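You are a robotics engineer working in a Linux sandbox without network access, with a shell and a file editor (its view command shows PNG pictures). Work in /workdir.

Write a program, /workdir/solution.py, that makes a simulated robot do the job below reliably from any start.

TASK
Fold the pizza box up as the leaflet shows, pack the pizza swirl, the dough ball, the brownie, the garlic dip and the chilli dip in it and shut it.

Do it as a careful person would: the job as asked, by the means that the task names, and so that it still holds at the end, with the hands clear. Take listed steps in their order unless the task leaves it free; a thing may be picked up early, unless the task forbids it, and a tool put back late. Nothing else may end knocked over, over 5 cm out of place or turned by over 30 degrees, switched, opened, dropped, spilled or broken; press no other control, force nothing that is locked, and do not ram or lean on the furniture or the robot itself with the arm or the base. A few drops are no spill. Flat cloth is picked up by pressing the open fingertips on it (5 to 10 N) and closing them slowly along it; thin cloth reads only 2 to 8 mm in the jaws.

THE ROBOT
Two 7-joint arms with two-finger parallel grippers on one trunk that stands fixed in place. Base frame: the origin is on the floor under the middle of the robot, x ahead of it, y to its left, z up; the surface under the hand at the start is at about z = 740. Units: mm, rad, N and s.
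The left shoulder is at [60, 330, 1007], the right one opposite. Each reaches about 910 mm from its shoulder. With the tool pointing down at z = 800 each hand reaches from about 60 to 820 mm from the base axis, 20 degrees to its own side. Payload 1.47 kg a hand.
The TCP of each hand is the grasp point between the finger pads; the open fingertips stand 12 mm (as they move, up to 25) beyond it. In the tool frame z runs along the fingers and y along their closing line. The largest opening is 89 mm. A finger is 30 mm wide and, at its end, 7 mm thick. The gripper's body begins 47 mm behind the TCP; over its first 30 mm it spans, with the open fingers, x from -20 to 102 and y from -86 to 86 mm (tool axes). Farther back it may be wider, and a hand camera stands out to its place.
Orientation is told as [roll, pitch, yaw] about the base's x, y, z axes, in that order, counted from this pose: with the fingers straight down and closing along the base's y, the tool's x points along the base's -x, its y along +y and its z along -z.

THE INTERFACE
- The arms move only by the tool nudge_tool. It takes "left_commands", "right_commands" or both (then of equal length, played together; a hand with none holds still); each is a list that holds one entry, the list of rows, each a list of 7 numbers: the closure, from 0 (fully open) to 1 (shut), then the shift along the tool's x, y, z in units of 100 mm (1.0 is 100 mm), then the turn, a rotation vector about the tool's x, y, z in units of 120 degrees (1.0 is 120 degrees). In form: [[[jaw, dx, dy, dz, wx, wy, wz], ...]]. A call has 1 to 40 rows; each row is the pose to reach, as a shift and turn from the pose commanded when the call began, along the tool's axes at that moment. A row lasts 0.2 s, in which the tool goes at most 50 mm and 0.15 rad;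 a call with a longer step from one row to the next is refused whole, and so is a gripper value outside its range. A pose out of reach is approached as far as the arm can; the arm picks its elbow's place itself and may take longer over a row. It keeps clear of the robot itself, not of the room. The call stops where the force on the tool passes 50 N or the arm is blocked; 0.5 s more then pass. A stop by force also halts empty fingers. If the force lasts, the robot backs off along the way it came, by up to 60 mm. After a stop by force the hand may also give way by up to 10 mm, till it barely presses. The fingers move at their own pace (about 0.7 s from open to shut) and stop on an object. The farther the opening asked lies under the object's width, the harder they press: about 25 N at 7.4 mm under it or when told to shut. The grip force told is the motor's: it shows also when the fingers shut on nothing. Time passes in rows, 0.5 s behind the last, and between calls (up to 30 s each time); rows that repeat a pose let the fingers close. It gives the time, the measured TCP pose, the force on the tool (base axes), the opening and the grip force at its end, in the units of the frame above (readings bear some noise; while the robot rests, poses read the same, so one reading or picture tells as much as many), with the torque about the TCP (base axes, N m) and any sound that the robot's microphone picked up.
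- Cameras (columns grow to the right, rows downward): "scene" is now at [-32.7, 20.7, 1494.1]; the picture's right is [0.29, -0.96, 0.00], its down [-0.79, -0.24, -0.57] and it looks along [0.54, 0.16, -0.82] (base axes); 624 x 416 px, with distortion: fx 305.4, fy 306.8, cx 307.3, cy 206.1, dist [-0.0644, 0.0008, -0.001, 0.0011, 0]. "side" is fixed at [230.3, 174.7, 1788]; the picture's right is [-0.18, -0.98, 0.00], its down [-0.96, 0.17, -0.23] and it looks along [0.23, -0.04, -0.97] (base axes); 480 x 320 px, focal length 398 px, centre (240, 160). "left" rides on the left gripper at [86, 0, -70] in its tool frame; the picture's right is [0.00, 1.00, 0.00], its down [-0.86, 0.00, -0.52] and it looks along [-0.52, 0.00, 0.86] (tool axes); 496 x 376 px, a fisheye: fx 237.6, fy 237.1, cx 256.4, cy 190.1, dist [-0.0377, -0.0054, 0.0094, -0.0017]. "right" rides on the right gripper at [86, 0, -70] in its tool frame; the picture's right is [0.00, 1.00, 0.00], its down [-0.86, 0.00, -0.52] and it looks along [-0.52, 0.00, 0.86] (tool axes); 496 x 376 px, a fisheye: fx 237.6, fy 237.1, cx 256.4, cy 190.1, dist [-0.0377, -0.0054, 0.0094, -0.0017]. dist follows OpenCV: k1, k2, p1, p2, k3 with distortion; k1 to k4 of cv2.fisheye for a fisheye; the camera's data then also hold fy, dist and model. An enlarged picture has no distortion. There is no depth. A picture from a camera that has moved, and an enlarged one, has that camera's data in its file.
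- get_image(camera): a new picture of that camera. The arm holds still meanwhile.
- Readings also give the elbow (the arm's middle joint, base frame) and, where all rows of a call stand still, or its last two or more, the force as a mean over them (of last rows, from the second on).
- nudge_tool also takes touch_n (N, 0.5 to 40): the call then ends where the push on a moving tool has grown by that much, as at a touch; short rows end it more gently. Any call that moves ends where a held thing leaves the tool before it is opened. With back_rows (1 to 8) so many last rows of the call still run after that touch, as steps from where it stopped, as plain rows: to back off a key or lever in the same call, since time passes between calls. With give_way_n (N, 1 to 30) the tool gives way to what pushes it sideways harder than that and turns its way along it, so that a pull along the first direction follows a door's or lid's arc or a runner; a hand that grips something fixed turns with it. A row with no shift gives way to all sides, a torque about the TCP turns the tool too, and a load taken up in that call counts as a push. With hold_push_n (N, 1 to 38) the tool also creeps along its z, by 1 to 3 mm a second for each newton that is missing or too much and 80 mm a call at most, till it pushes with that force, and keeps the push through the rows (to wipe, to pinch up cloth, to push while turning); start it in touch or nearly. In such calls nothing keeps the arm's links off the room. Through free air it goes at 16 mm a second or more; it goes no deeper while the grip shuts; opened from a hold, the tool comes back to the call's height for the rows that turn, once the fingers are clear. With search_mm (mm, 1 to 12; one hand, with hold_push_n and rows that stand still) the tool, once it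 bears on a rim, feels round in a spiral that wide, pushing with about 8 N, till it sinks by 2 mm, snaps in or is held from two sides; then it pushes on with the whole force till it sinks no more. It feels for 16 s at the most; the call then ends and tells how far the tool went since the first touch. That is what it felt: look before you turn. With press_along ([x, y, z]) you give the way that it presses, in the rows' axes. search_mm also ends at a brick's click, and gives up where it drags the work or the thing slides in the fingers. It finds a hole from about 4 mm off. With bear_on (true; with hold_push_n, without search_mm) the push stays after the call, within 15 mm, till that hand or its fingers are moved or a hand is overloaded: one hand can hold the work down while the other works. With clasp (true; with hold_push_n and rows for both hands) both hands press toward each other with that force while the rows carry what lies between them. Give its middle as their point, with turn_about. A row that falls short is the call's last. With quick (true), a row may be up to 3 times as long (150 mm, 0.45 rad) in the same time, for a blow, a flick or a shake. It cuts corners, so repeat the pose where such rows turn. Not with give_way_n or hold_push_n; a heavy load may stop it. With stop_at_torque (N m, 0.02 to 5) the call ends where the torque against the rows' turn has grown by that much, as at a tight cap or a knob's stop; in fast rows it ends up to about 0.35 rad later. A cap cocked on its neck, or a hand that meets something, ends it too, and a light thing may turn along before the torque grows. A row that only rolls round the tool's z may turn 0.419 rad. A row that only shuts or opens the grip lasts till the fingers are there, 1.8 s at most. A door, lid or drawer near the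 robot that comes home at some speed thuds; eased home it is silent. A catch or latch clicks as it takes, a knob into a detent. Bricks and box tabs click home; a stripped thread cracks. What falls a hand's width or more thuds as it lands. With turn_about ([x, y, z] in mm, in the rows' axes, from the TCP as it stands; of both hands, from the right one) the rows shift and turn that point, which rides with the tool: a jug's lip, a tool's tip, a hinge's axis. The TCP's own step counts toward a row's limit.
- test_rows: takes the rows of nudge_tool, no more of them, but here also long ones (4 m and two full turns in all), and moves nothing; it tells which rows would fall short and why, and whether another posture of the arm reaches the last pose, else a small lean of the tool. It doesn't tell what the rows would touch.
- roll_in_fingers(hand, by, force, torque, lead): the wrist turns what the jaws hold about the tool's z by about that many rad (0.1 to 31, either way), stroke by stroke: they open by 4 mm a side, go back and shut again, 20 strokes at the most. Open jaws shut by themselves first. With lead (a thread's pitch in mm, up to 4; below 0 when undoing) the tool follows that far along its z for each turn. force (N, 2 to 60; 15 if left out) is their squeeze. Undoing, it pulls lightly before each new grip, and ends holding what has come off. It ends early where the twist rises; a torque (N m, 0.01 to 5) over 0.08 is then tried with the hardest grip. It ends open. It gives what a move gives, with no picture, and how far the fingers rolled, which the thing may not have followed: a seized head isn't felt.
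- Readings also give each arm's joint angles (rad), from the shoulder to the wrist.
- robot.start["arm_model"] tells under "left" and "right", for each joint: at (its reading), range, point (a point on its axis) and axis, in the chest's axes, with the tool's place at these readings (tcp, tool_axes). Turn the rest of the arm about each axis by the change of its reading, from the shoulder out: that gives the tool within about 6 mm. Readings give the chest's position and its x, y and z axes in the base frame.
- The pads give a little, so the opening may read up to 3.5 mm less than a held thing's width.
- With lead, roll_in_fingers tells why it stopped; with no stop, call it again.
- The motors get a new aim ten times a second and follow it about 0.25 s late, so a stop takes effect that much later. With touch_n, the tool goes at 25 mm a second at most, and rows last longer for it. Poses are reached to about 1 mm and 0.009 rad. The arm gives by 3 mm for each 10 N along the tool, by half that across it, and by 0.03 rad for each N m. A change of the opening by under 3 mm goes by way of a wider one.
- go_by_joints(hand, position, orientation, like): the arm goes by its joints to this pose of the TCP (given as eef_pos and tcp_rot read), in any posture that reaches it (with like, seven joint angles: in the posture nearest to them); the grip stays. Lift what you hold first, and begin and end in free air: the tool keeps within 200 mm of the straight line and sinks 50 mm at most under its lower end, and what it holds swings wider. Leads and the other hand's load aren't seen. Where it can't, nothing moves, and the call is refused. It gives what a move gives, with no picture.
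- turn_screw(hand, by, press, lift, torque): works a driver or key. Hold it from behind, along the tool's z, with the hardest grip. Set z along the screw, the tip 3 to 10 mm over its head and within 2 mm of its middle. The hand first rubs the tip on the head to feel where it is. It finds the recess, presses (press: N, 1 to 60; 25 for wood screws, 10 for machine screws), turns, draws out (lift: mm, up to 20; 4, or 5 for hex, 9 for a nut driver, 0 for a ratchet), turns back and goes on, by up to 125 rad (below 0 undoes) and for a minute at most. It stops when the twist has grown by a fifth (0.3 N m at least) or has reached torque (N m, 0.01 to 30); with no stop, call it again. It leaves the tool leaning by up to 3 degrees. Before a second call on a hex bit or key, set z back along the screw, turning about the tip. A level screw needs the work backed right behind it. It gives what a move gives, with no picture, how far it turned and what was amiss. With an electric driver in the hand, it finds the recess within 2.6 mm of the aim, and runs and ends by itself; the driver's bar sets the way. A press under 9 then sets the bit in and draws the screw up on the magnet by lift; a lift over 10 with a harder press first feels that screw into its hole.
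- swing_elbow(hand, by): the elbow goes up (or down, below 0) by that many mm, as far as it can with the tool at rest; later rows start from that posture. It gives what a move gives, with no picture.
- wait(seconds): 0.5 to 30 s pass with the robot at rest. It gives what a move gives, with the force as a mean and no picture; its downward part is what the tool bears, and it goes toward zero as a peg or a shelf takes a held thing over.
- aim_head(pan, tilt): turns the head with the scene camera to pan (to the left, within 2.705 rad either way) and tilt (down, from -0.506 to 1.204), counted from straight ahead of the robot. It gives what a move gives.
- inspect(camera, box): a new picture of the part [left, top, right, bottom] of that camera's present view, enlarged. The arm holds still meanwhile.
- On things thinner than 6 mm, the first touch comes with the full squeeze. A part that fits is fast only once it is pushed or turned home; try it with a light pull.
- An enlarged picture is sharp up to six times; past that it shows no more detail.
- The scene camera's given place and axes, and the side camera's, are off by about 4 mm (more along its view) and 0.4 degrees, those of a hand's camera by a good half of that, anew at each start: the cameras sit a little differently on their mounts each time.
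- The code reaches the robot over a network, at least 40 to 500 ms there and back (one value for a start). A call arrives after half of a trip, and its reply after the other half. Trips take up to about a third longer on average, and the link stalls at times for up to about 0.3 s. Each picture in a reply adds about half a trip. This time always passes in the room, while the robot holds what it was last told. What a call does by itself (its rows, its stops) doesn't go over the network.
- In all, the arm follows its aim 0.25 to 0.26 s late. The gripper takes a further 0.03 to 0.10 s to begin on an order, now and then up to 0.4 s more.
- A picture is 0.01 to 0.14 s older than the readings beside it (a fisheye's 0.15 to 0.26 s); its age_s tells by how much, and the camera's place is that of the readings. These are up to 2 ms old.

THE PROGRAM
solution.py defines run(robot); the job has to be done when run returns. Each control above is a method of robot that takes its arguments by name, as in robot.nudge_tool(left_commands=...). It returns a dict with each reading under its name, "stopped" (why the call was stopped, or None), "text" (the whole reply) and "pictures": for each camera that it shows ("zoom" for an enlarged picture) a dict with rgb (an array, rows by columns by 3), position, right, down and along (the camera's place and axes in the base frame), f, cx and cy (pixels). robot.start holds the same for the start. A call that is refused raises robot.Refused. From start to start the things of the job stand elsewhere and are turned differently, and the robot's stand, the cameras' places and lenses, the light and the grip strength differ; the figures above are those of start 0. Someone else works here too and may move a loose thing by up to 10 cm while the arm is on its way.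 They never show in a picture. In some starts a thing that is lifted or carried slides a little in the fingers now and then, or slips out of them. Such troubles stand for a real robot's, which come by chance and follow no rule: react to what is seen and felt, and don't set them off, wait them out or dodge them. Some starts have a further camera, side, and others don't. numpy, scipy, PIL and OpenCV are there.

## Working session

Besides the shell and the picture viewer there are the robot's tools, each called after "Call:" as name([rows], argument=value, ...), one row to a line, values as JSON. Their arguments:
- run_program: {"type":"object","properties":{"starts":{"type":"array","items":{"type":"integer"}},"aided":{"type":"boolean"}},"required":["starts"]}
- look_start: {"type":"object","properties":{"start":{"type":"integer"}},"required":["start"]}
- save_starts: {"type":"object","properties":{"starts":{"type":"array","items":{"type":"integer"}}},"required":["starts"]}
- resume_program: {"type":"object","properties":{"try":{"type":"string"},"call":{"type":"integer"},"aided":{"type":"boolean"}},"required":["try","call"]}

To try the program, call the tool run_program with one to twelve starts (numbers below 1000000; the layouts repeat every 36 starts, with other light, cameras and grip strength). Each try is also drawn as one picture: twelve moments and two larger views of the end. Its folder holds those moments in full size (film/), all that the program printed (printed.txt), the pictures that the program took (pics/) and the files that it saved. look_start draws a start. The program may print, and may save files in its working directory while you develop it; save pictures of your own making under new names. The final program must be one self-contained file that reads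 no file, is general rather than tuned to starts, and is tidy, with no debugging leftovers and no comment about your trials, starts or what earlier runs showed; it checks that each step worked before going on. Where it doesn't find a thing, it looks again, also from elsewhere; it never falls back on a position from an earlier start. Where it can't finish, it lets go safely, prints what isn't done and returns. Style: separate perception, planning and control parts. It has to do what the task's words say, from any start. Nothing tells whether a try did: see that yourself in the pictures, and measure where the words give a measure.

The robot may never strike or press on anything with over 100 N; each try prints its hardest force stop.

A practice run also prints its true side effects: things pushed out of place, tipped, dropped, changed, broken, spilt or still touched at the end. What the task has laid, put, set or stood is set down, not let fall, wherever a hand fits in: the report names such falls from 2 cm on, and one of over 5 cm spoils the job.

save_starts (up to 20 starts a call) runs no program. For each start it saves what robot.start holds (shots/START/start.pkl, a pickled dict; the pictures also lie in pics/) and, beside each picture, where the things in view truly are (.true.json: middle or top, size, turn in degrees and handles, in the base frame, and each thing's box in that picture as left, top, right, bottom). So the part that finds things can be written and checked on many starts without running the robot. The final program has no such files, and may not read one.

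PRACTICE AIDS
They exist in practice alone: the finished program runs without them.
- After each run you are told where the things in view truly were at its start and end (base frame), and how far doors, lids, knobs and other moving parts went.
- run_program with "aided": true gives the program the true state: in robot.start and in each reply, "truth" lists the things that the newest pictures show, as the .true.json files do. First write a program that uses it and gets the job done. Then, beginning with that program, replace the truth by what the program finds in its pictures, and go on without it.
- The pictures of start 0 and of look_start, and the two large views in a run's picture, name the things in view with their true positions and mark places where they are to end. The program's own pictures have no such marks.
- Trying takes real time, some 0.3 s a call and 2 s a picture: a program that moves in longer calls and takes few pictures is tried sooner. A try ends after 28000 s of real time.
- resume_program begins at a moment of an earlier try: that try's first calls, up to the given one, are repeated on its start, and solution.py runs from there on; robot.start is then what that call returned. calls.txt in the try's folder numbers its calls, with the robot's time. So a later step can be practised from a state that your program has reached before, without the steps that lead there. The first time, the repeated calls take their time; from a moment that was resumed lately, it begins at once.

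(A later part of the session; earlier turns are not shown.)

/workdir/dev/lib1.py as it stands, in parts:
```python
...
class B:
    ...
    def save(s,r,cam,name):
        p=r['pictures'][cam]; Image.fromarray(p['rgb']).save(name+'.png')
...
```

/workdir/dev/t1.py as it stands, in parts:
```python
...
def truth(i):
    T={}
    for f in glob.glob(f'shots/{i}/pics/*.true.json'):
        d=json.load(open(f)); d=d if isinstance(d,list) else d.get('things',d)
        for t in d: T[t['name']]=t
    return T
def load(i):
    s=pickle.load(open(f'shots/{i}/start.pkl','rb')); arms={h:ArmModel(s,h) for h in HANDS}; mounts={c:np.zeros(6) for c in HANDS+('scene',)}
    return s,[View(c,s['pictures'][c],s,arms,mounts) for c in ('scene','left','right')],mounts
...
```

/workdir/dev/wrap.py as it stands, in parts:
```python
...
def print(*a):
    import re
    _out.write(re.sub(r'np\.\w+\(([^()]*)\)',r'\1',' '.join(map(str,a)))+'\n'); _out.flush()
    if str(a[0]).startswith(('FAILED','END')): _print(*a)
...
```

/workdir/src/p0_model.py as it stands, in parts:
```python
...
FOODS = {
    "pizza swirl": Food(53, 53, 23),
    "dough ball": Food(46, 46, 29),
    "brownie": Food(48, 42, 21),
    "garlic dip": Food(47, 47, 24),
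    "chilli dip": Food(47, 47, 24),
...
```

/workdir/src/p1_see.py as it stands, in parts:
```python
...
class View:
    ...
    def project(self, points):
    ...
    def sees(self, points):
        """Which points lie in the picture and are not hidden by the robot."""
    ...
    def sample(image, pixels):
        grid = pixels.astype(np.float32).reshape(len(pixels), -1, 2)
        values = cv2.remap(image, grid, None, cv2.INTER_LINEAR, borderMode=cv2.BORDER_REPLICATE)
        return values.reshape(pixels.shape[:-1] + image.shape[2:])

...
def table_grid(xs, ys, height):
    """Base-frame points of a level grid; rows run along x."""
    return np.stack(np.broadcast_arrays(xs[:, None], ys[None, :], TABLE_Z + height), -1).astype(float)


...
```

View /workdir/v.png

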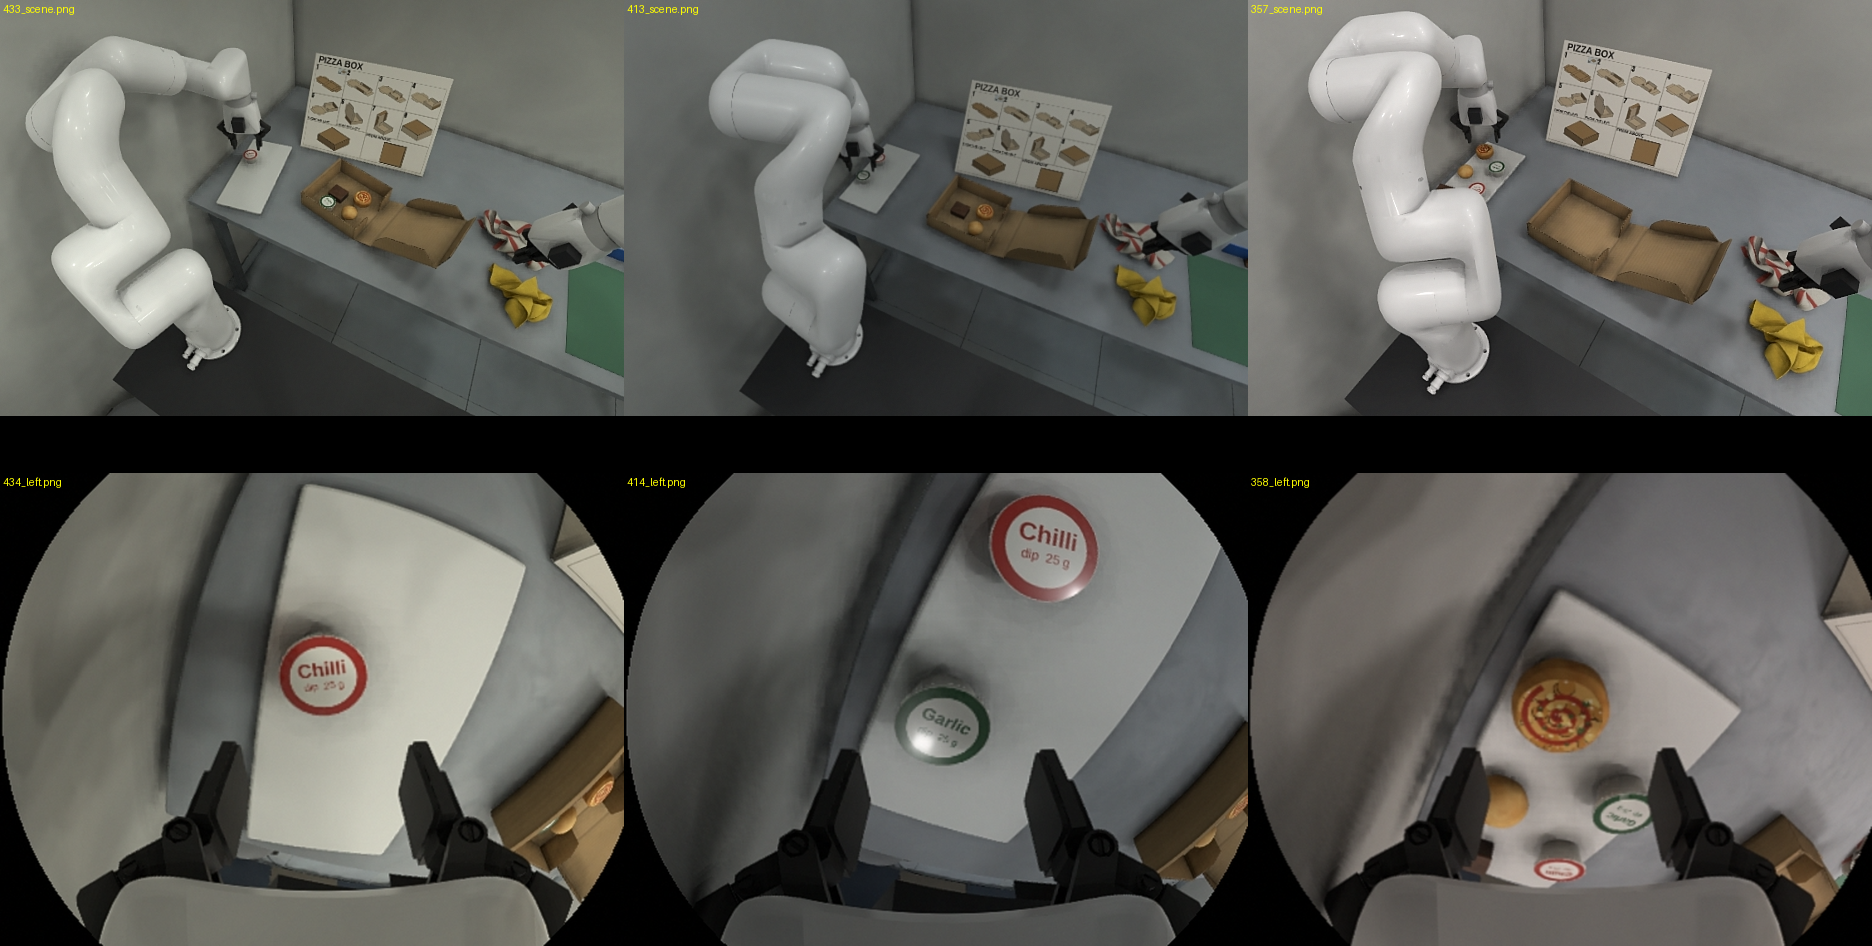

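```bash
cd /workdir; cat dev/t1.py | head -20; python - <<'E'
exec(open('dev/t1.py').read().split("if __name__")[0])
rooms=pickle.load(open('dev/rooms.pkl','rb'))
for i in range(36):
    T=truth(i); g=lambda n:np.round(T[n]['centre'][:2]) if n in T else None
    fy=[T[n]['centre'][1] for n in FOODS if n in T]
    print(i,rooms[i][0]['edge'],'towel',g('red-striped towel'),'yellow',g('yellow cloth'),'board',g('white serving board'),'leaf',g('leaflet'),'box',np.round(rooms[i][1]),'maxfood',max(fy) if fy else None)
E
```

```text
import pickle,json,glob,sys,time
exec(open('src/p0_model.py').read()+open('src/p1_see.py').read())
np.set_printoptions(precision=1,suppress=True,linewidth=200)
def truth(i):
    T={}
    for f in glob.glob(f'shots/{i}/pics/*.true.json'):
        d=json.load(open(f)); d=d if isinstance(d,list) else d.get('things',d)
        for t in d: T[t['name']]=t
    return T
def load(i):
    s=pickle.load(open(f'shots/{i}/start.pkl','rb')); arms={h:ArmModel(s,h) for h in HANDS}; mounts={c:np.zeros(6) for c in HANDS+('scene',)}
    return s,[View(c,s['pictures'][c],s,arms,mounts) for c in ('scene','left','right')],mounts
def draw(v,m,fr,z=2):
    im=cv2.resize(v.data['rgb'],None,fx=z,fy=z,interpolation=cv2.INTER_CUBIC)
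    for p in v.project(fr.to_base(m.points)): cv2.circle(im,tuple(np.round((p+.5)*z-.5).astype(int)),0,(0,255,0))
    return im
if __name__=='__main__':
  for i in range(36):
    s,vs,mounts=load(i); b=truth(i)['pizza box']; t0=time.time()
    g=search_box(vs,{},Frame(470,130,0),np.arange(-180,180,4),300); t1=time.time()
0 240.0 towel None yellow None board None leaf None box [401.  62.  -8.] maxfood 452.0
1 240.0 towel None yellow None board [460. 528.] leaf None box [435. 174.  -3.] maxfood 581.0
2 292.0 towel None yellow None board [558. 457.] leaf None box [478. 121.   2.] maxfood 504.0
3 188.0 towel None yellow None board [527. 543.] leaf None box [368. 183.   4.] maxfood 584.0
4 292.0 towel None yellow None board None leaf None box [467.  96. -33.] maxfood 455.0
5 184.0 towel None yellow None board None leaf None box [370. 110.  20.] maxfood 471.0
6 196.0 towel None yellow None board [384. 545.] leaf None box [329. 255.  -1.] maxfood 583.0
7 230.0 towel None yellow None board [449. 480.] leaf None box [381. 182.   3.] maxfood 519.0
8 288.0 towel None yellow None board None leaf None box [447. 233.  18.] maxfood 588.0
9 236.0 towel None yellow None board [465. 436.] leaf None box [453.  91. -23.] maxfood 485.0
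10 284.0 towel None yellow None board [461. 546.] leaf None box [449. 176.  26.] maxfood 586.0
11 284.0 towel None yellow None board [471. 474.] leaf None box [461. 121. -15.] maxfood 517.0
12 340.0 towel None yellow None board None leaf None box [508. 205. -36.] maxfood 558.0
13 188.0 towel None yellow None board [449. 429.] leaf None box [413.  51. -13.] maxfood 486.0
14 188.0 towel None yellow None board [447. 523.] leaf None box [464. 188. -26.] maxfood 566.0
15 288.0 towel None yellow None board None leaf None box [417. 288.  12.] maxfood 625.0
16 240.0 towel None yellow None board [496. 487.] leaf None box [451. 134.  15.] maxfood 530.0
17 230.0 towel None yellow None board None leaf None box [366. 187.  15.] maxfood 594.0
18 336.0 towel None yellow None board None leaf None box [475. 169.   8.] maxfood 521.0
19 292.0 towel None yellow None board [543. 539.] leaf None box [618. 188.  -1.] maxfood 579.0
20 190.0 towel None yellow None board None leaf None box [459. 190.  -9.] maxfood 588.0
21 232.0 towel None yellow None board [427. 533.] leaf None box [410. 179.  22.] maxfood 582.0
22 288.0 towel None yellow None board [505. 420.] leaf None box [536. 127.   3.] maxfood 464.0
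23 236.0 towel None yellow None board None leaf None box [428. 259. -10.] maxfood 613.0
24 336.0 towel None yellow None board None leaf None box [482. 166.  -3.] maxfood 538.0
25 436.0 towel None yellow None board None leaf None box [651.  45. -34.] maxfood 455.0
26 188.0 towel None yellow None board [420. 478.] leaf None box [418. 113.  11.] maxfood 522.0
27 288.0 towel None yellow None board [549. 548.] leaf None box [467. 181.  25.] maxfood 587.0
28 236.0 towel None yellow None board [441. 513.] leaf None box [416. 133. -17.] maxfood 563.0
29 292.0 towel None yellow None board [462. 476.] leaf None box [473. 130. -32.] maxfood 518.0
30 188.0 towel None yellow None board [442. 488.] leaf None box [369. 122.  18.] maxfood 528.0
31 188.0 towel None yellow None board [515. 576.] leaf None box [373. 208.  -1.] maxfood 617.0
32 192.0 towel None yellow None board [383. 527.] leaf None box [482. 165.  -3.] maxfood 575.0
33 240.0 towel None yellow None board [536. 478.] leaf None box [511. 158. -10.] maxfood 517.0
34 292.0 towel None yellow None board [460. 601.] leaf None box [552. 250. -25.] maxfood 646.0
35 288.0 towel None yellow None board [535. 577.] leaf None box [469. 215. -17.] maxfood 616.0
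```

```bash
cd /workdir; cat > dev/t8.py <<'E'
exec(open('dev/t1.py').read().split("if __name__")[0])
from PIL import Image
tiles=[]
for i in map(int,sys.argv[1:]):
    s,vs,mounts=load(i)
    G=table_grid(np.arange(100,1000,3.),np.arange(330,900,3.),0); row=[]
    for v in vs[:2]:
        im=v.sample(v.rgb,v.project(G))*1.4*v.sees(G)[...,None]
        for y in range(400,900,100): im[::6,int((y-330)/3)]=(255,255,0)
        im=np.ascontiguousarray(np.clip(im,0,255).astype(np.uint8)[::-1,::-1]); cv2.putText(im,str(i),(5,20),0,.6,(255,255,0)); tiles.append(im)
while len(tiles)%8: tiles.append(tiles[0]*0)
Image.fromarray(np.vstack([np.hstack(tiles[k:k+8]) for k in range(0,len(tiles),8)])).save('v.png')
E
python dev/t8.py 0 1 2 3 6 12 15 18 24 25 31 34
```

```text
(no output)
```

View /workdir/v.png

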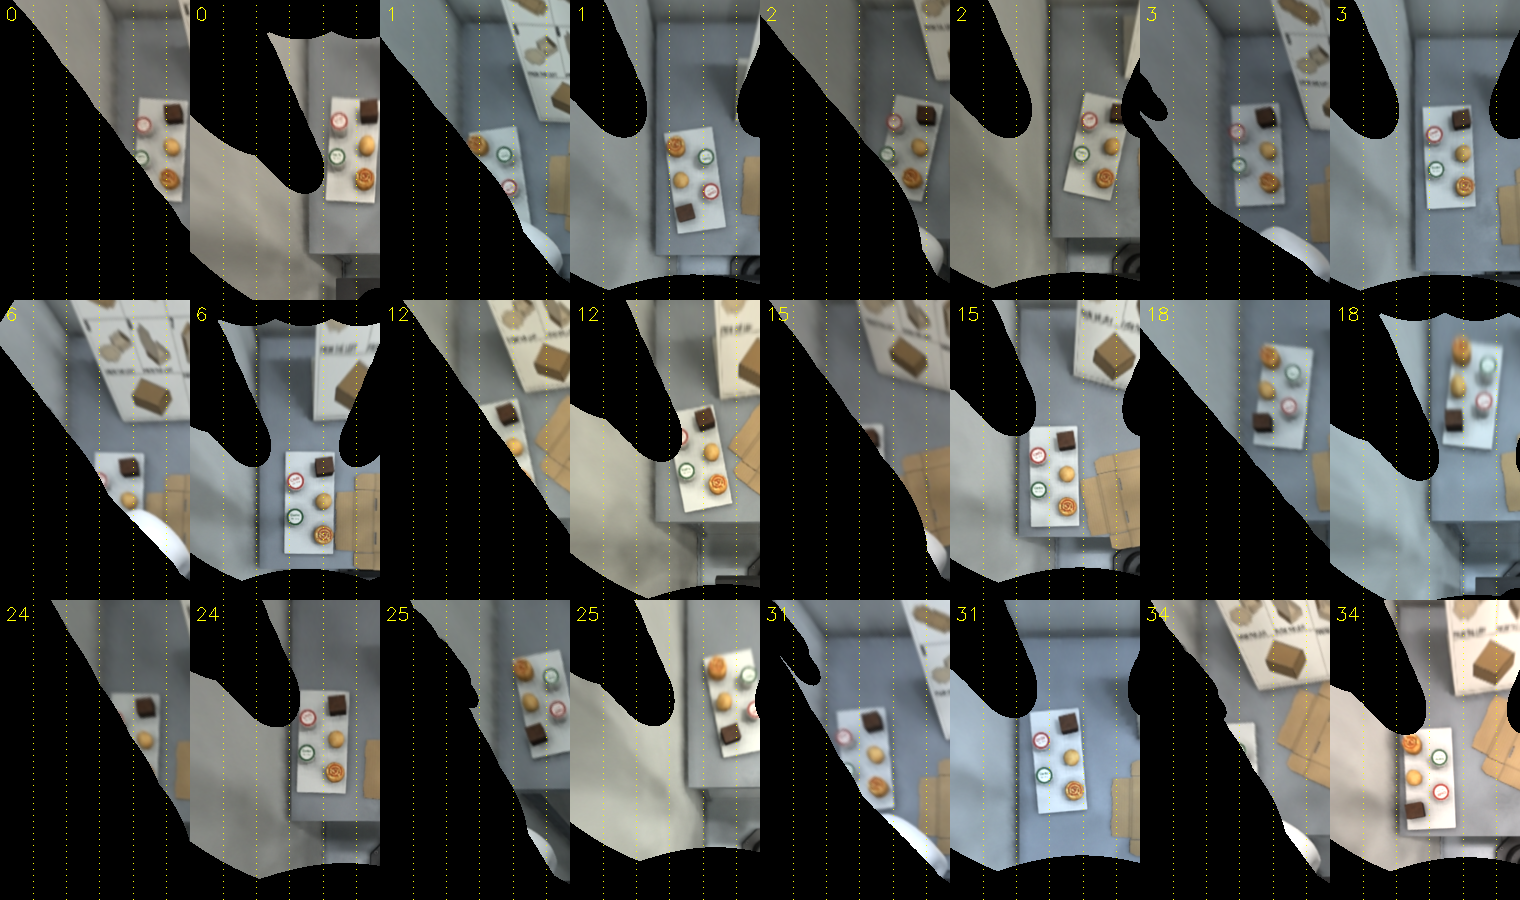

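```bash
cd /workdir; python - <<'E'
import pickle,numpy as np
np.set_printoptions(precision=2,suppress=True,linewidth=200)
for s in (12,24):
    L=pickle.load(open(f'runs/051_start{s}/looks.pkl','rb'))
    for l in L[3:]:
        r=l['reading']; print(s,l['n'],np.round(l['frame']),np.round(r['left_eef_pos']),np.array(r['left_joint angles']),np.round(r['left_elbow']),'R',np.round(r['right_elbow']))
E
```

```text
12 54 [510. 185.   4.] [499. 201. 864.] [-0.03  0.05  0.24  2.33  0.37  0.68  0.11] [ 129.  321. 1297.] R [ 206. -275. 1263.]
12 63 [510. 185.   4.] [643. 194. 866.] [ 0.24  0.61 -0.04  1.47  0.05  1.16  1.84] [ 264.  280. 1217.] R [ 249. -179. 1182.]
12 82 [507. 185.   4.] [623. 191. 859.] [ 0.25  0.64 -0.05  1.43  0.09  1.28  1.82] [ 272.  276. 1210.] R [ 249. -179. 1182.]
12 91 [508. 185.   4.] [560. 189. 770.] [ 0.03  0.64  0.25  1.73 -0.06  1.06  0.35] [ 276.  311. 1212.] R [ 190. -191. 1235.]
12 110 [510. 184.   5.] [562. 189. 770.] [ 0.03  0.64  0.24  1.72 -0.06  1.05  0.35] [ 276.  311. 1212.] R [ 185. -187. 1234.]
12 118 [510. 184.   5.] [562. 189. 770.] [ 0.03  0.64  0.24  1.72 -0.06  1.05  0.35] [ 276.  311. 1212.] R [ 186. -294. 1274.]
12 127 [510. 184.   5.] [647. 155. 855.] [ 0.12  0.6   0.21  1.55 -0.14  1.01  0.45] [ 264.  293. 1220.] R [ 262. -208. 1191.]
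12 135 [510. 184.   4.] [599.  42. 849.] [ 0.38  0.78  0.2   1.24 -0.18  1.33  0.67] [ 283.  232. 1180.] R [ 262. -208. 1191.]
12 143 [510. 184.   5.] [574. 337. 848.] [-0.25  0.39  0.2   1.88  0.07  1.02 -0.02] [ 215.  355. 1257.] R [ 262. -208. 1191.]
12 151 [510. 184.   5.] [424. 327. 850.] [-0.27 -0.17  0.22  2.59  0.26  0.72 -0.17] [  65.  321. 1304.] R [ 262. -208. 1191.]
12 153 [510. 184.   5.] [424. 327. 850.] [-0.27 -0.17  0.22  2.59  0.26  0.72 -0.17] [  65.  321. 1304.] R [ 262. -208. 1191.]
12 167 [510. 184.   5.] [497. 401. 830.] [-0.69  0.39  0.2   2.09  0.74  1.19 -0.88] [ 190.  424. 1258.] R [ 261. -212. 1189.]
12 182 [511. 184.   4.] [495. 374. 891.] [ 1.47 -0.32 -1.52  2.27 -0.39  0.92  0.27] [ 102.  424. 1284.] R [ 259. -210. 1192.]
12 188 [511. 184.   4.] [495. 373. 891.] [ 1.47 -0.32 -1.52  2.27 -0.39  0.92  0.27] [ 104.  422. 1286.] R [ 137. -300. 1294.]
12 199 [542. 208.  -9.] [565. 228. 864.] [ 2.21 -0.66 -1.96  1.96 -0.42  0.98  0.12] [ 216.  460. 1226.] R [ 163. -266. 1278.]
12 210 [549. 209. -12.] [562. 226. 863.] [ 2.2  -0.67 -1.94  1.97 -0.44  0.97  0.17] [ 215.  459. 1227.] R [ 165. -269. 1278.]
12 221 [552. 208. -13.] [560. 224. 865.] [ 2.19 -0.66 -1.93  1.99 -0.44  0.96  0.18] [ 215.  460. 1227.] R [ 166. -270. 1277.]
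12 230 [552. 208. -13.] [497. -17. 764.] [ 2.71 -0.94 -2.15  2.04 -0.48  0.45  0.48] [ 308.  396. 1154.] R [ 121. -306. 1294.]
12 247 [552. 209. -13.] [555. 226. 766.] [ 2.25 -0.85 -2.1   2.05 -0.56  0.74  0.19] [ 244.  486. 1176.] R [ 166. -289. 1282.]
12 252 [552. 209. -13.] [555. 226. 766.] [ 2.25 -0.85 -2.1   2.05 -0.56  0.74  0.19] [ 244.  486. 1176.] R [ 217. -243. 1251.]
12 255 [551. 209. -14.] [555. 226. 766.] [ 2.25 -0.85 -2.1   2.05 -0.56  0.74  0.19] [ 244.  486. 1176.] R [ 110. -321. 1301.]
12 266 [551. 209. -13.] [496. -17. 764.] [ 2.71 -0.94 -2.15  2.04 -0.48  0.46  0.47] [ 308.  394. 1157.] R [  38. -310. 1302.]
12 282 [551. 209. -13.] [496. -17. 764.] [ 2.71 -0.94 -2.15  2.04 -0.48  0.46  0.47] [ 308.  394. 1157.] R [ 274. -269. 1199.]
12 289 [551. 209. -13.] [496. -16. 764.] [ 2.71 -0.94 -2.15  2.04 -0.48  0.46  0.47] [ 308.  394. 1157.] R [ 122. -314. 1295.]
12 291 [551. 209. -13.] [496. -16. 764.] [ 2.71 -0.94 -2.15  2.04 -0.48  0.46  0.47] [ 308.  394. 1157.] R [ 122. -314. 1295.]
12 307 [551. 209. -13.] [496. -16. 764.] [ 2.71 -0.94 -2.15  2.04 -0.48  0.46  0.47] [ 309.  392. 1154.] R [  81. -261. 1295.]
12 314 [551. 210. -13.] [588. 458. 913.] [ 1.93 -0.61 -1.95  1.8  -0.62  1.17 -0.05] [ 168.  486. 1236.] R [ 109. -574. 1166.]
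12 328 [551. 210. -14.] [440. 452. 845.] [ 1.09 -0.19 -1.4   2.46 -0.27  0.74  0.21] [  85.  396. 1297.] R [ 109. -574. 1166.]
12 345 [551. 210. -13.] [532. 470. 846.] [ 1.85 -0.46 -2.07  2.1  -0.53  0.88  0.38] [ 145.  463. 1258.] R [ 109. -574. 1166.]
12 362 [551. 209. -13.] [624. 488. 845.] [ 2.14 -0.74 -2.22  1.68 -0.66  1.06  0.45] [ 211.  492. 1201.] R [ 109. -573. 1172.]
12 379 [552. 209. -13.] [470. 538. 846.] [ 1.45 -0.45 -1.87  2.22 -0.57  0.86  0.42] [  90.  473. 1266.] R [ 109. -573. 1172.]
24 50 [503. 160.   6.] [638. 173. 863.] [ 0.18  0.62  0.09  1.47 -0.01  1.16  1.94] [ 268.  287. 1218.] R [ 223. -179. 1208.]
24 69 [501. 160.   6.] [614. 171. 858.] [0.21 0.63 0.06 1.46 0.04 1.26 1.92] [ 266.  283. 1215.] R [ 224. -179. 1205.]
24 79 [501. 160.   6.] [552. 167. 770.] [-0.02  0.65  0.34  1.75 -0.1   1.04  0.46] [ 276.  316. 1211.] R [ 165. -206. 1256.]
24 98 [502. 160.   7.] [553. 167. 770.] [-0.02  0.65  0.34  1.75 -0.1   1.04  0.46] [ 276.  316. 1211.] R [ 164. -205. 1257.]
24 106 [502. 160.   7.] [553. 167. 770.] [-0.01  0.65  0.34  1.75 -0.1   1.04  0.46] [ 276.  316. 1211.] R [ 157. -285. 1287.]
24 115 [502. 160.   7.] [640. 139. 855.] [ 0.08  0.61  0.3   1.55 -0.2   1.01  0.55] [ 268.  298. 1216.] R [ 236. -206. 1212.]
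24 123 [502. 160.   7.] [594.  23. 848.] [ 0.37  0.81  0.26  1.2  -0.21  1.35  0.76] [ 284.  228. 1170.] R [ 238. -206. 1210.]
24 131 [502. 160.   7.] [562. 315. 848.] [-0.33  0.36  0.33  1.94  0.04  0.98  0.07] [ 208.  364. 1263.] R [ 238. -206. 1210.]
24 139 [502. 160.   7.] [410. 299. 849.] [-0.35 -0.22  0.38  2.64  0.34  0.71 -0.11] [  47.  306. 1305.] R [ 238. -206. 1210.]
24 141 [502. 160.   7.] [410. 299. 849.] [-0.35 -0.22  0.38  2.64  0.34  0.71 -0.11] [  47.  306. 1305.] R [ 238. -206. 1210.]
24 155 [502. 160.   7.] [481. 374. 830.] [-0.82  0.32  0.37  2.22  0.76  1.1  -0.85] [ 168.  417. 1266.] R [ 241. -205. 1209.]
24 173 [510. 161.   6.] [477. 349. 892.] [ 0.46 -0.08 -0.49  2.35 -0.06  0.86  0.12] [  90.  343. 1304.] R [ 240. -206. 1211.]
24 179 [510. 162.   6.] [477. 349. 891.] [ 0.46 -0.09 -0.49  2.36 -0.06  0.85  0.12] [  91.  342. 1303.] R [ 137. -300. 1295.]
24 190 [520. 165.  -1.] [537. 185. 864.] [ 0.56  0.24 -0.38  2.08  0.46  0.89 -0.3 ] [ 173.  286. 1279.] R [ 147. -280. 1286.]
24 201 [527. 165.  -5.] [536. 182. 862.] [ 0.55  0.24 -0.36  2.09  0.46  0.88 -0.28] [ 170.  286. 1279.] R [ 151. -277. 1284.]
24 212 [530. 165.  -7.] [534. 182. 861.] [ 0.52  0.23 -0.33  2.1   0.45  0.86 -0.26] [ 170.  286. 1281.] R [ 154. -276. 1285.]
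24 220 [529. 164.  -7.] [501. -66. 764.] [ 0.62  0.6   0.02  1.92  1.    0.54 -0.35] [ 229.  209. 1218.] R [ 124. -310. 1299.]
24 236 [529. 165.  -7.] [531. 183. 766.] [ 0.42  0.43 -0.23  2.15  0.75  0.68 -0.52] [ 216.  272. 1252.] R [ 165. -296. 1284.]
24 241 [529. 165.  -7.] [531. 183. 766.] [ 0.42  0.43 -0.23  2.15  0.75  0.68 -0.52] [ 216.  272. 1252.] R [ 189. -261. 1266.]
24 244 [529. 165.  -7.] [532. 183. 766.] [ 0.42  0.43 -0.23  2.15  0.75  0.68 -0.52] [ 216.  272. 1252.] R [ 139. -337. 1295.]
24 255 [529. 165.  -7.] [501. -66. 764.] [ 0.6   0.6   0.04  1.92  1.01  0.53 -0.36] [ 231.  209. 1220.] R [  88. -332. 1304.]
24 271 [529. 165.  -7.] [501. -66. 764.] [ 0.6   0.6   0.04  1.92  1.01  0.53 -0.36] [ 231.  210. 1221.] R [ 266. -248. 1204.]
24 278 [529. 165.  -7.] [501. -66. 764.] [ 0.6   0.6   0.04  1.92  1.01  0.53 -0.36] [ 231.  210. 1221.] R [ 128. -316. 1297.]
24 280 [529. 165.  -7.] [501. -66. 764.] [ 0.6   0.6   0.04  1.92  1.01  0.53 -0.36] [ 231.  210. 1221.] R [ 128. -316. 1297.]
24 296 [529. 165.  -7.] [501. -66. 764.] [ 0.6   0.6   0.04  1.92  1.01  0.53 -0.36] [ 232.  210. 1219.] R [  31. -251. 1293.]
24 303 [530. 165.  -7.] [538. 414. 916.] [ 0.25  0.12 -0.43  2.07  0.06  0.96 -0.32] [ 144.  334. 1293.] R [  76. -307. 1302.]
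24 317 [530. 165.  -7.] [475. 462. 848.] [ 0.25  0.08 -0.56  2.34  0.06  0.74 -0.05] [ 133.  342. 1294.] R [  75. -309. 1303.]
24 334 [530. 165.  -7.] [571. 459. 845.] [ 0.17  0.37 -0.46  1.97  0.22  0.84 -0.15] [ 214.  325. 1265.] R [  75. -309. 1303.]
24 351 [529. 165.  -7.] [661. 456. 844.] [ 0.09  0.64 -0.38  1.55  0.26  1.   -0.25] [ 275.  333. 1209.] R [  74. -305. 1302.]
```

```bash
cd /workdir; cat dev/t6.py | head -20; python dev/t6.py | cut -c1-170
```

```text
import pickle,time
exec(''.join(open(f'src/{n}.py').read() for n in ('p0_model','p1_see','p2_plan','p3_ctl','p4_job')))
np.set_printoptions(precision=0,suppress=True,linewidth=200)
rooms=pickle.load(open('dev/rooms.pkl','rb')); s=pickle.load(open('shots/2/start.pkl','rb')); arms={h:ArmModel(s,h) for h in HANDS}
for i,(d,f) in rooms.items():
    room=Room.__new__(Room); room.__dict__=d; out=f'{i} e{room.edge:.0f} {vec(*f)}'; t0=time.time()
    for needs in (TRAY_NEEDS,LID_NEEDS):
        g=choose_place(room,arms,needs,Frame(*f)); ol=np.concatenate([PANELS[name].rim[::6] for name in needs.panels])
        sp=[np.linalg.norm((g.to_base(np.c_[p,np.zeros(len(p))])-arms[h].shoulder)[:,:2],axis=1) for h,p in needs.wrists.items()]
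        out+=f' | {vec(g.x,g.y,g.yaw)} ol{room.clearance(g.to_base(ol)).min():.0f} cl{room.clearance(g.to_base(needs.clear)).min():.0f} tb{room.inland(g.to_base(needs.on_table)).min():.0f} r{np.concatenate(sp).min():.0f}-{np.concatenate(sp).max():.0f}'
    print(out,'%.1f'%(time.time()-t0))
0 e240 [401.  62.  -8.] | [464.  84.   0.] ol8 cl8 tb58 r285-695 | [440. 108.   0.] ol38 cl4 tb46 r404-639 3.7
1 e240 [435. 174.  -3.] | [420. 168.  -3.] ol4 cl-4 tb13 r211-630 | [428. 212.   0.] ol46 cl4 tb34 r433-665 3.2
2 e292 [478. 121.   2.] | [472. 112.   0.] ol4 cl38 tb14 r279-693 | [448. 156.   0.] ol48 cl4 tb2 r430-662 2.8
3 e188 [368. 183.   4.] | [384. 168.  -3.] ol4 cl-4 tb29 r177-596 | [388. 212.   0.] ol39 cl4 tb46 r399-629 3.1
4 e292 [467.  96. -33.] | [464.  84.   0.] ol16 cl21 tb6 r285-695 | [448. 116.   0.] ol48 cl4 tb2 r415-649 2.3
5 e184 [370. 110.  20.] | [372.  72.   6.] ol4 cl4 tb21 r230-603 | [412. 112.   0.] ol20 cl4 tb74 r380-614 2.6
6 e196 [329. 255.  -1.] | [428. 224.  -3.] ol4 cl-4 tb65 r210-625 | [428. 260.   0.] ol11 cl4 tb78 r410-687 2.4
7 e230 [381. 182.   3.] | [464. 128.   0.] ol4 cl8 tb70 r265-681 | [440. 164.   0.] ol40 cl4 tb54 r427-657 2.9
8 e288 [447. 233.  18.] | [480. 168.   0.] ol4 cl4 tb26 r266-685 | [444. 212.   0.] ol48 cl4 tb2 r447-679 2.9
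9 e236 [453.  91. -23.] | [456.  76.   0.] ol4 cl4 tb54 r283-690 | [440. 116.   0.] ol40 cl4 tb50 r407-642 3.0
10 e284 [449. 176.  26.] | [492. 176.   0.] ol8 cl44 tb42 r276-695 | [440. 216.   0.] ol48 cl4 tb2 r441-678 2.4
11 e284 [461. 121. -15.] | [476. 120.   0.] ol4 cl26 tb26 r279-695 | [440. 164.   0.] ol48 cl4 tb2 r427-657 2.6
12 e340 [508. 205. -36.] | [508. 184.  12.] ol4 cl4 tb3 r284-695 | [560. 208. -15.] ol36 cl4 tb0 r490-697 3.2
13 e188 [413.  51. -13.] | [424. 112.  -6.] ol4 cl4 tb70 r238-656 | [424. 148.   0.] ol4 cl4 tb81 r405-637 3.0
14 e188 [464. 188. -26.] | [448. 172.  -6.] ol4 cl4 tb93 r241-659 | [432. 212.   0.] ol9 cl4 tb90 r436-669 2.8
15 e288 [417. 288.  12.] | [472. 224.  -6.] ol4 cl4 tb17 r260-670 | [456. 264.  -3.] ol44 cl4 tb-0 r428-695 2.8
16 e240 [451. 134.  15.] | [472. 124.   0.] ol4 cl4 tb66 r273-690 | [440. 168.   0.] ol48 cl4 tb46 r429-659 2.4
17 e230 [366. 187.  15.] | [412. 172.  -3.] ol4 cl-4 tb14 r202-622 | [412. 212.   0.] ol48 cl4 tb28 r419-650 2.6
18 e336 [475. 169.   8.] | [500. 204.   3.] ol4 cl8 tb-0 r276-695 | [532. 160.  -9.] ol36 cl4 tb0 r467-691 3.2
19 e292 [618. 188.  -1.] | [488. 168.   0.] ol4 cl52 tb30 r274-693 | [448. 212.   0.] ol48 cl4 tb2 r450-683 2.6
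20 e190 [459. 190.  -9.] | [428. 228.  -9.] ol32 cl-4 tb74 r222-627 | [436. 212.   0.] ol6 cl4 tb91 r440-672 2.7
21 e232 [410. 179.  22.] | [416. 216.   0.] ol4 cl-16 tb18 r194-613 | [432. 264.   0.] ol48 cl4 tb46 r412-692 2.3
22 e288 [536. 127.   3.] | [464.  84.   0.] ol20 cl12 tb10 r285-695 | [444. 112.   0.] ol48 cl4 tb2 r410-644 2.7
23 e236 [428. 259. -10.] | [460. 224.   0.] ol4 cl4 tb56 r237-655 | [432. 264.   0.] ol44 cl4 tb42 r412-692 2.5
24 e336 [482. 166.  -3.] | [500. 144.   9.] ol20 cl-17 tb-2 r290-699 | [532. 164.  -9.] ol40 cl4 tb1 r469-692 2.3
25 e436 [651.  45. -34.] | [584.  92.  15.] ol-6 cl-25 tb-16 r392-781 | [644.  68. -15.] ol4 cl-26 tb-12 r518-748 2.9
26 e188 [418. 113.  11.] | [444. 112.   3.] ol4 cl4 tb89 r254-662 | [440. 156.   0.] ol40 cl4 tb98 r423-654 2.8
27 e288 [467. 181.  25.] | [456. 220.  12.] ol4 cl-11 tb3 r224-639 | [472. 268.  -6.] ol47 cl4 tb2 r436-693 3.2
28 e236 [416. 133. -17.] | [468. 172.  -3.] ol4 cl4 tb65 r256-676 | [440. 212.   0.] ol35 cl4 tb50 r443-676 2.6
29 e292 [473. 130. -32.] | [476. 120.   0.] ol4 cl12 tb18 r279-695 | [448. 164.   0.] ol48 cl4 tb2 r434-665 2.7
30 e188 [369. 122.  18.] | [468. 144.   0.] ol4 cl4 tb114 r262-680 | [432. 164.   0.] ol34 cl4 tb90 r420-650 2.7
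31 e188 [373. 208.  -1.] | [376. 200.   0.] ol4 cl-4 tb22 r157-577 | [400. 244.   0.] ol21 cl4 tb58 r392-654 2.8
32 e192 [482. 165.  -3.] | [416. 220.  -9.] ol4 cl-4 tb58 r210-617 | [436. 260.   0.] ol16 cl4 tb90 r417-694 2.7
33 e240 [511. 158. -10.] | [472. 124.  -3.] ol4 cl4 tb65 r275-693 | [440. 164.   0.] ol38 cl4 tb46 r427-657 3.5
34 e292 [552. 250. -25.] | [500. 220.   0.] ol4 cl29 tb42 r278-695 | [476. 264.  -6.] ol44 cl-4 tb2 r441-695 3.5
35 e288 [469. 215. -17.] | [476. 228.  -6.] ol4 cl4 tb21 r264-673 | [456. 264.  -3.] ol40 cl-4 tb-0 r428-695 2.9
```

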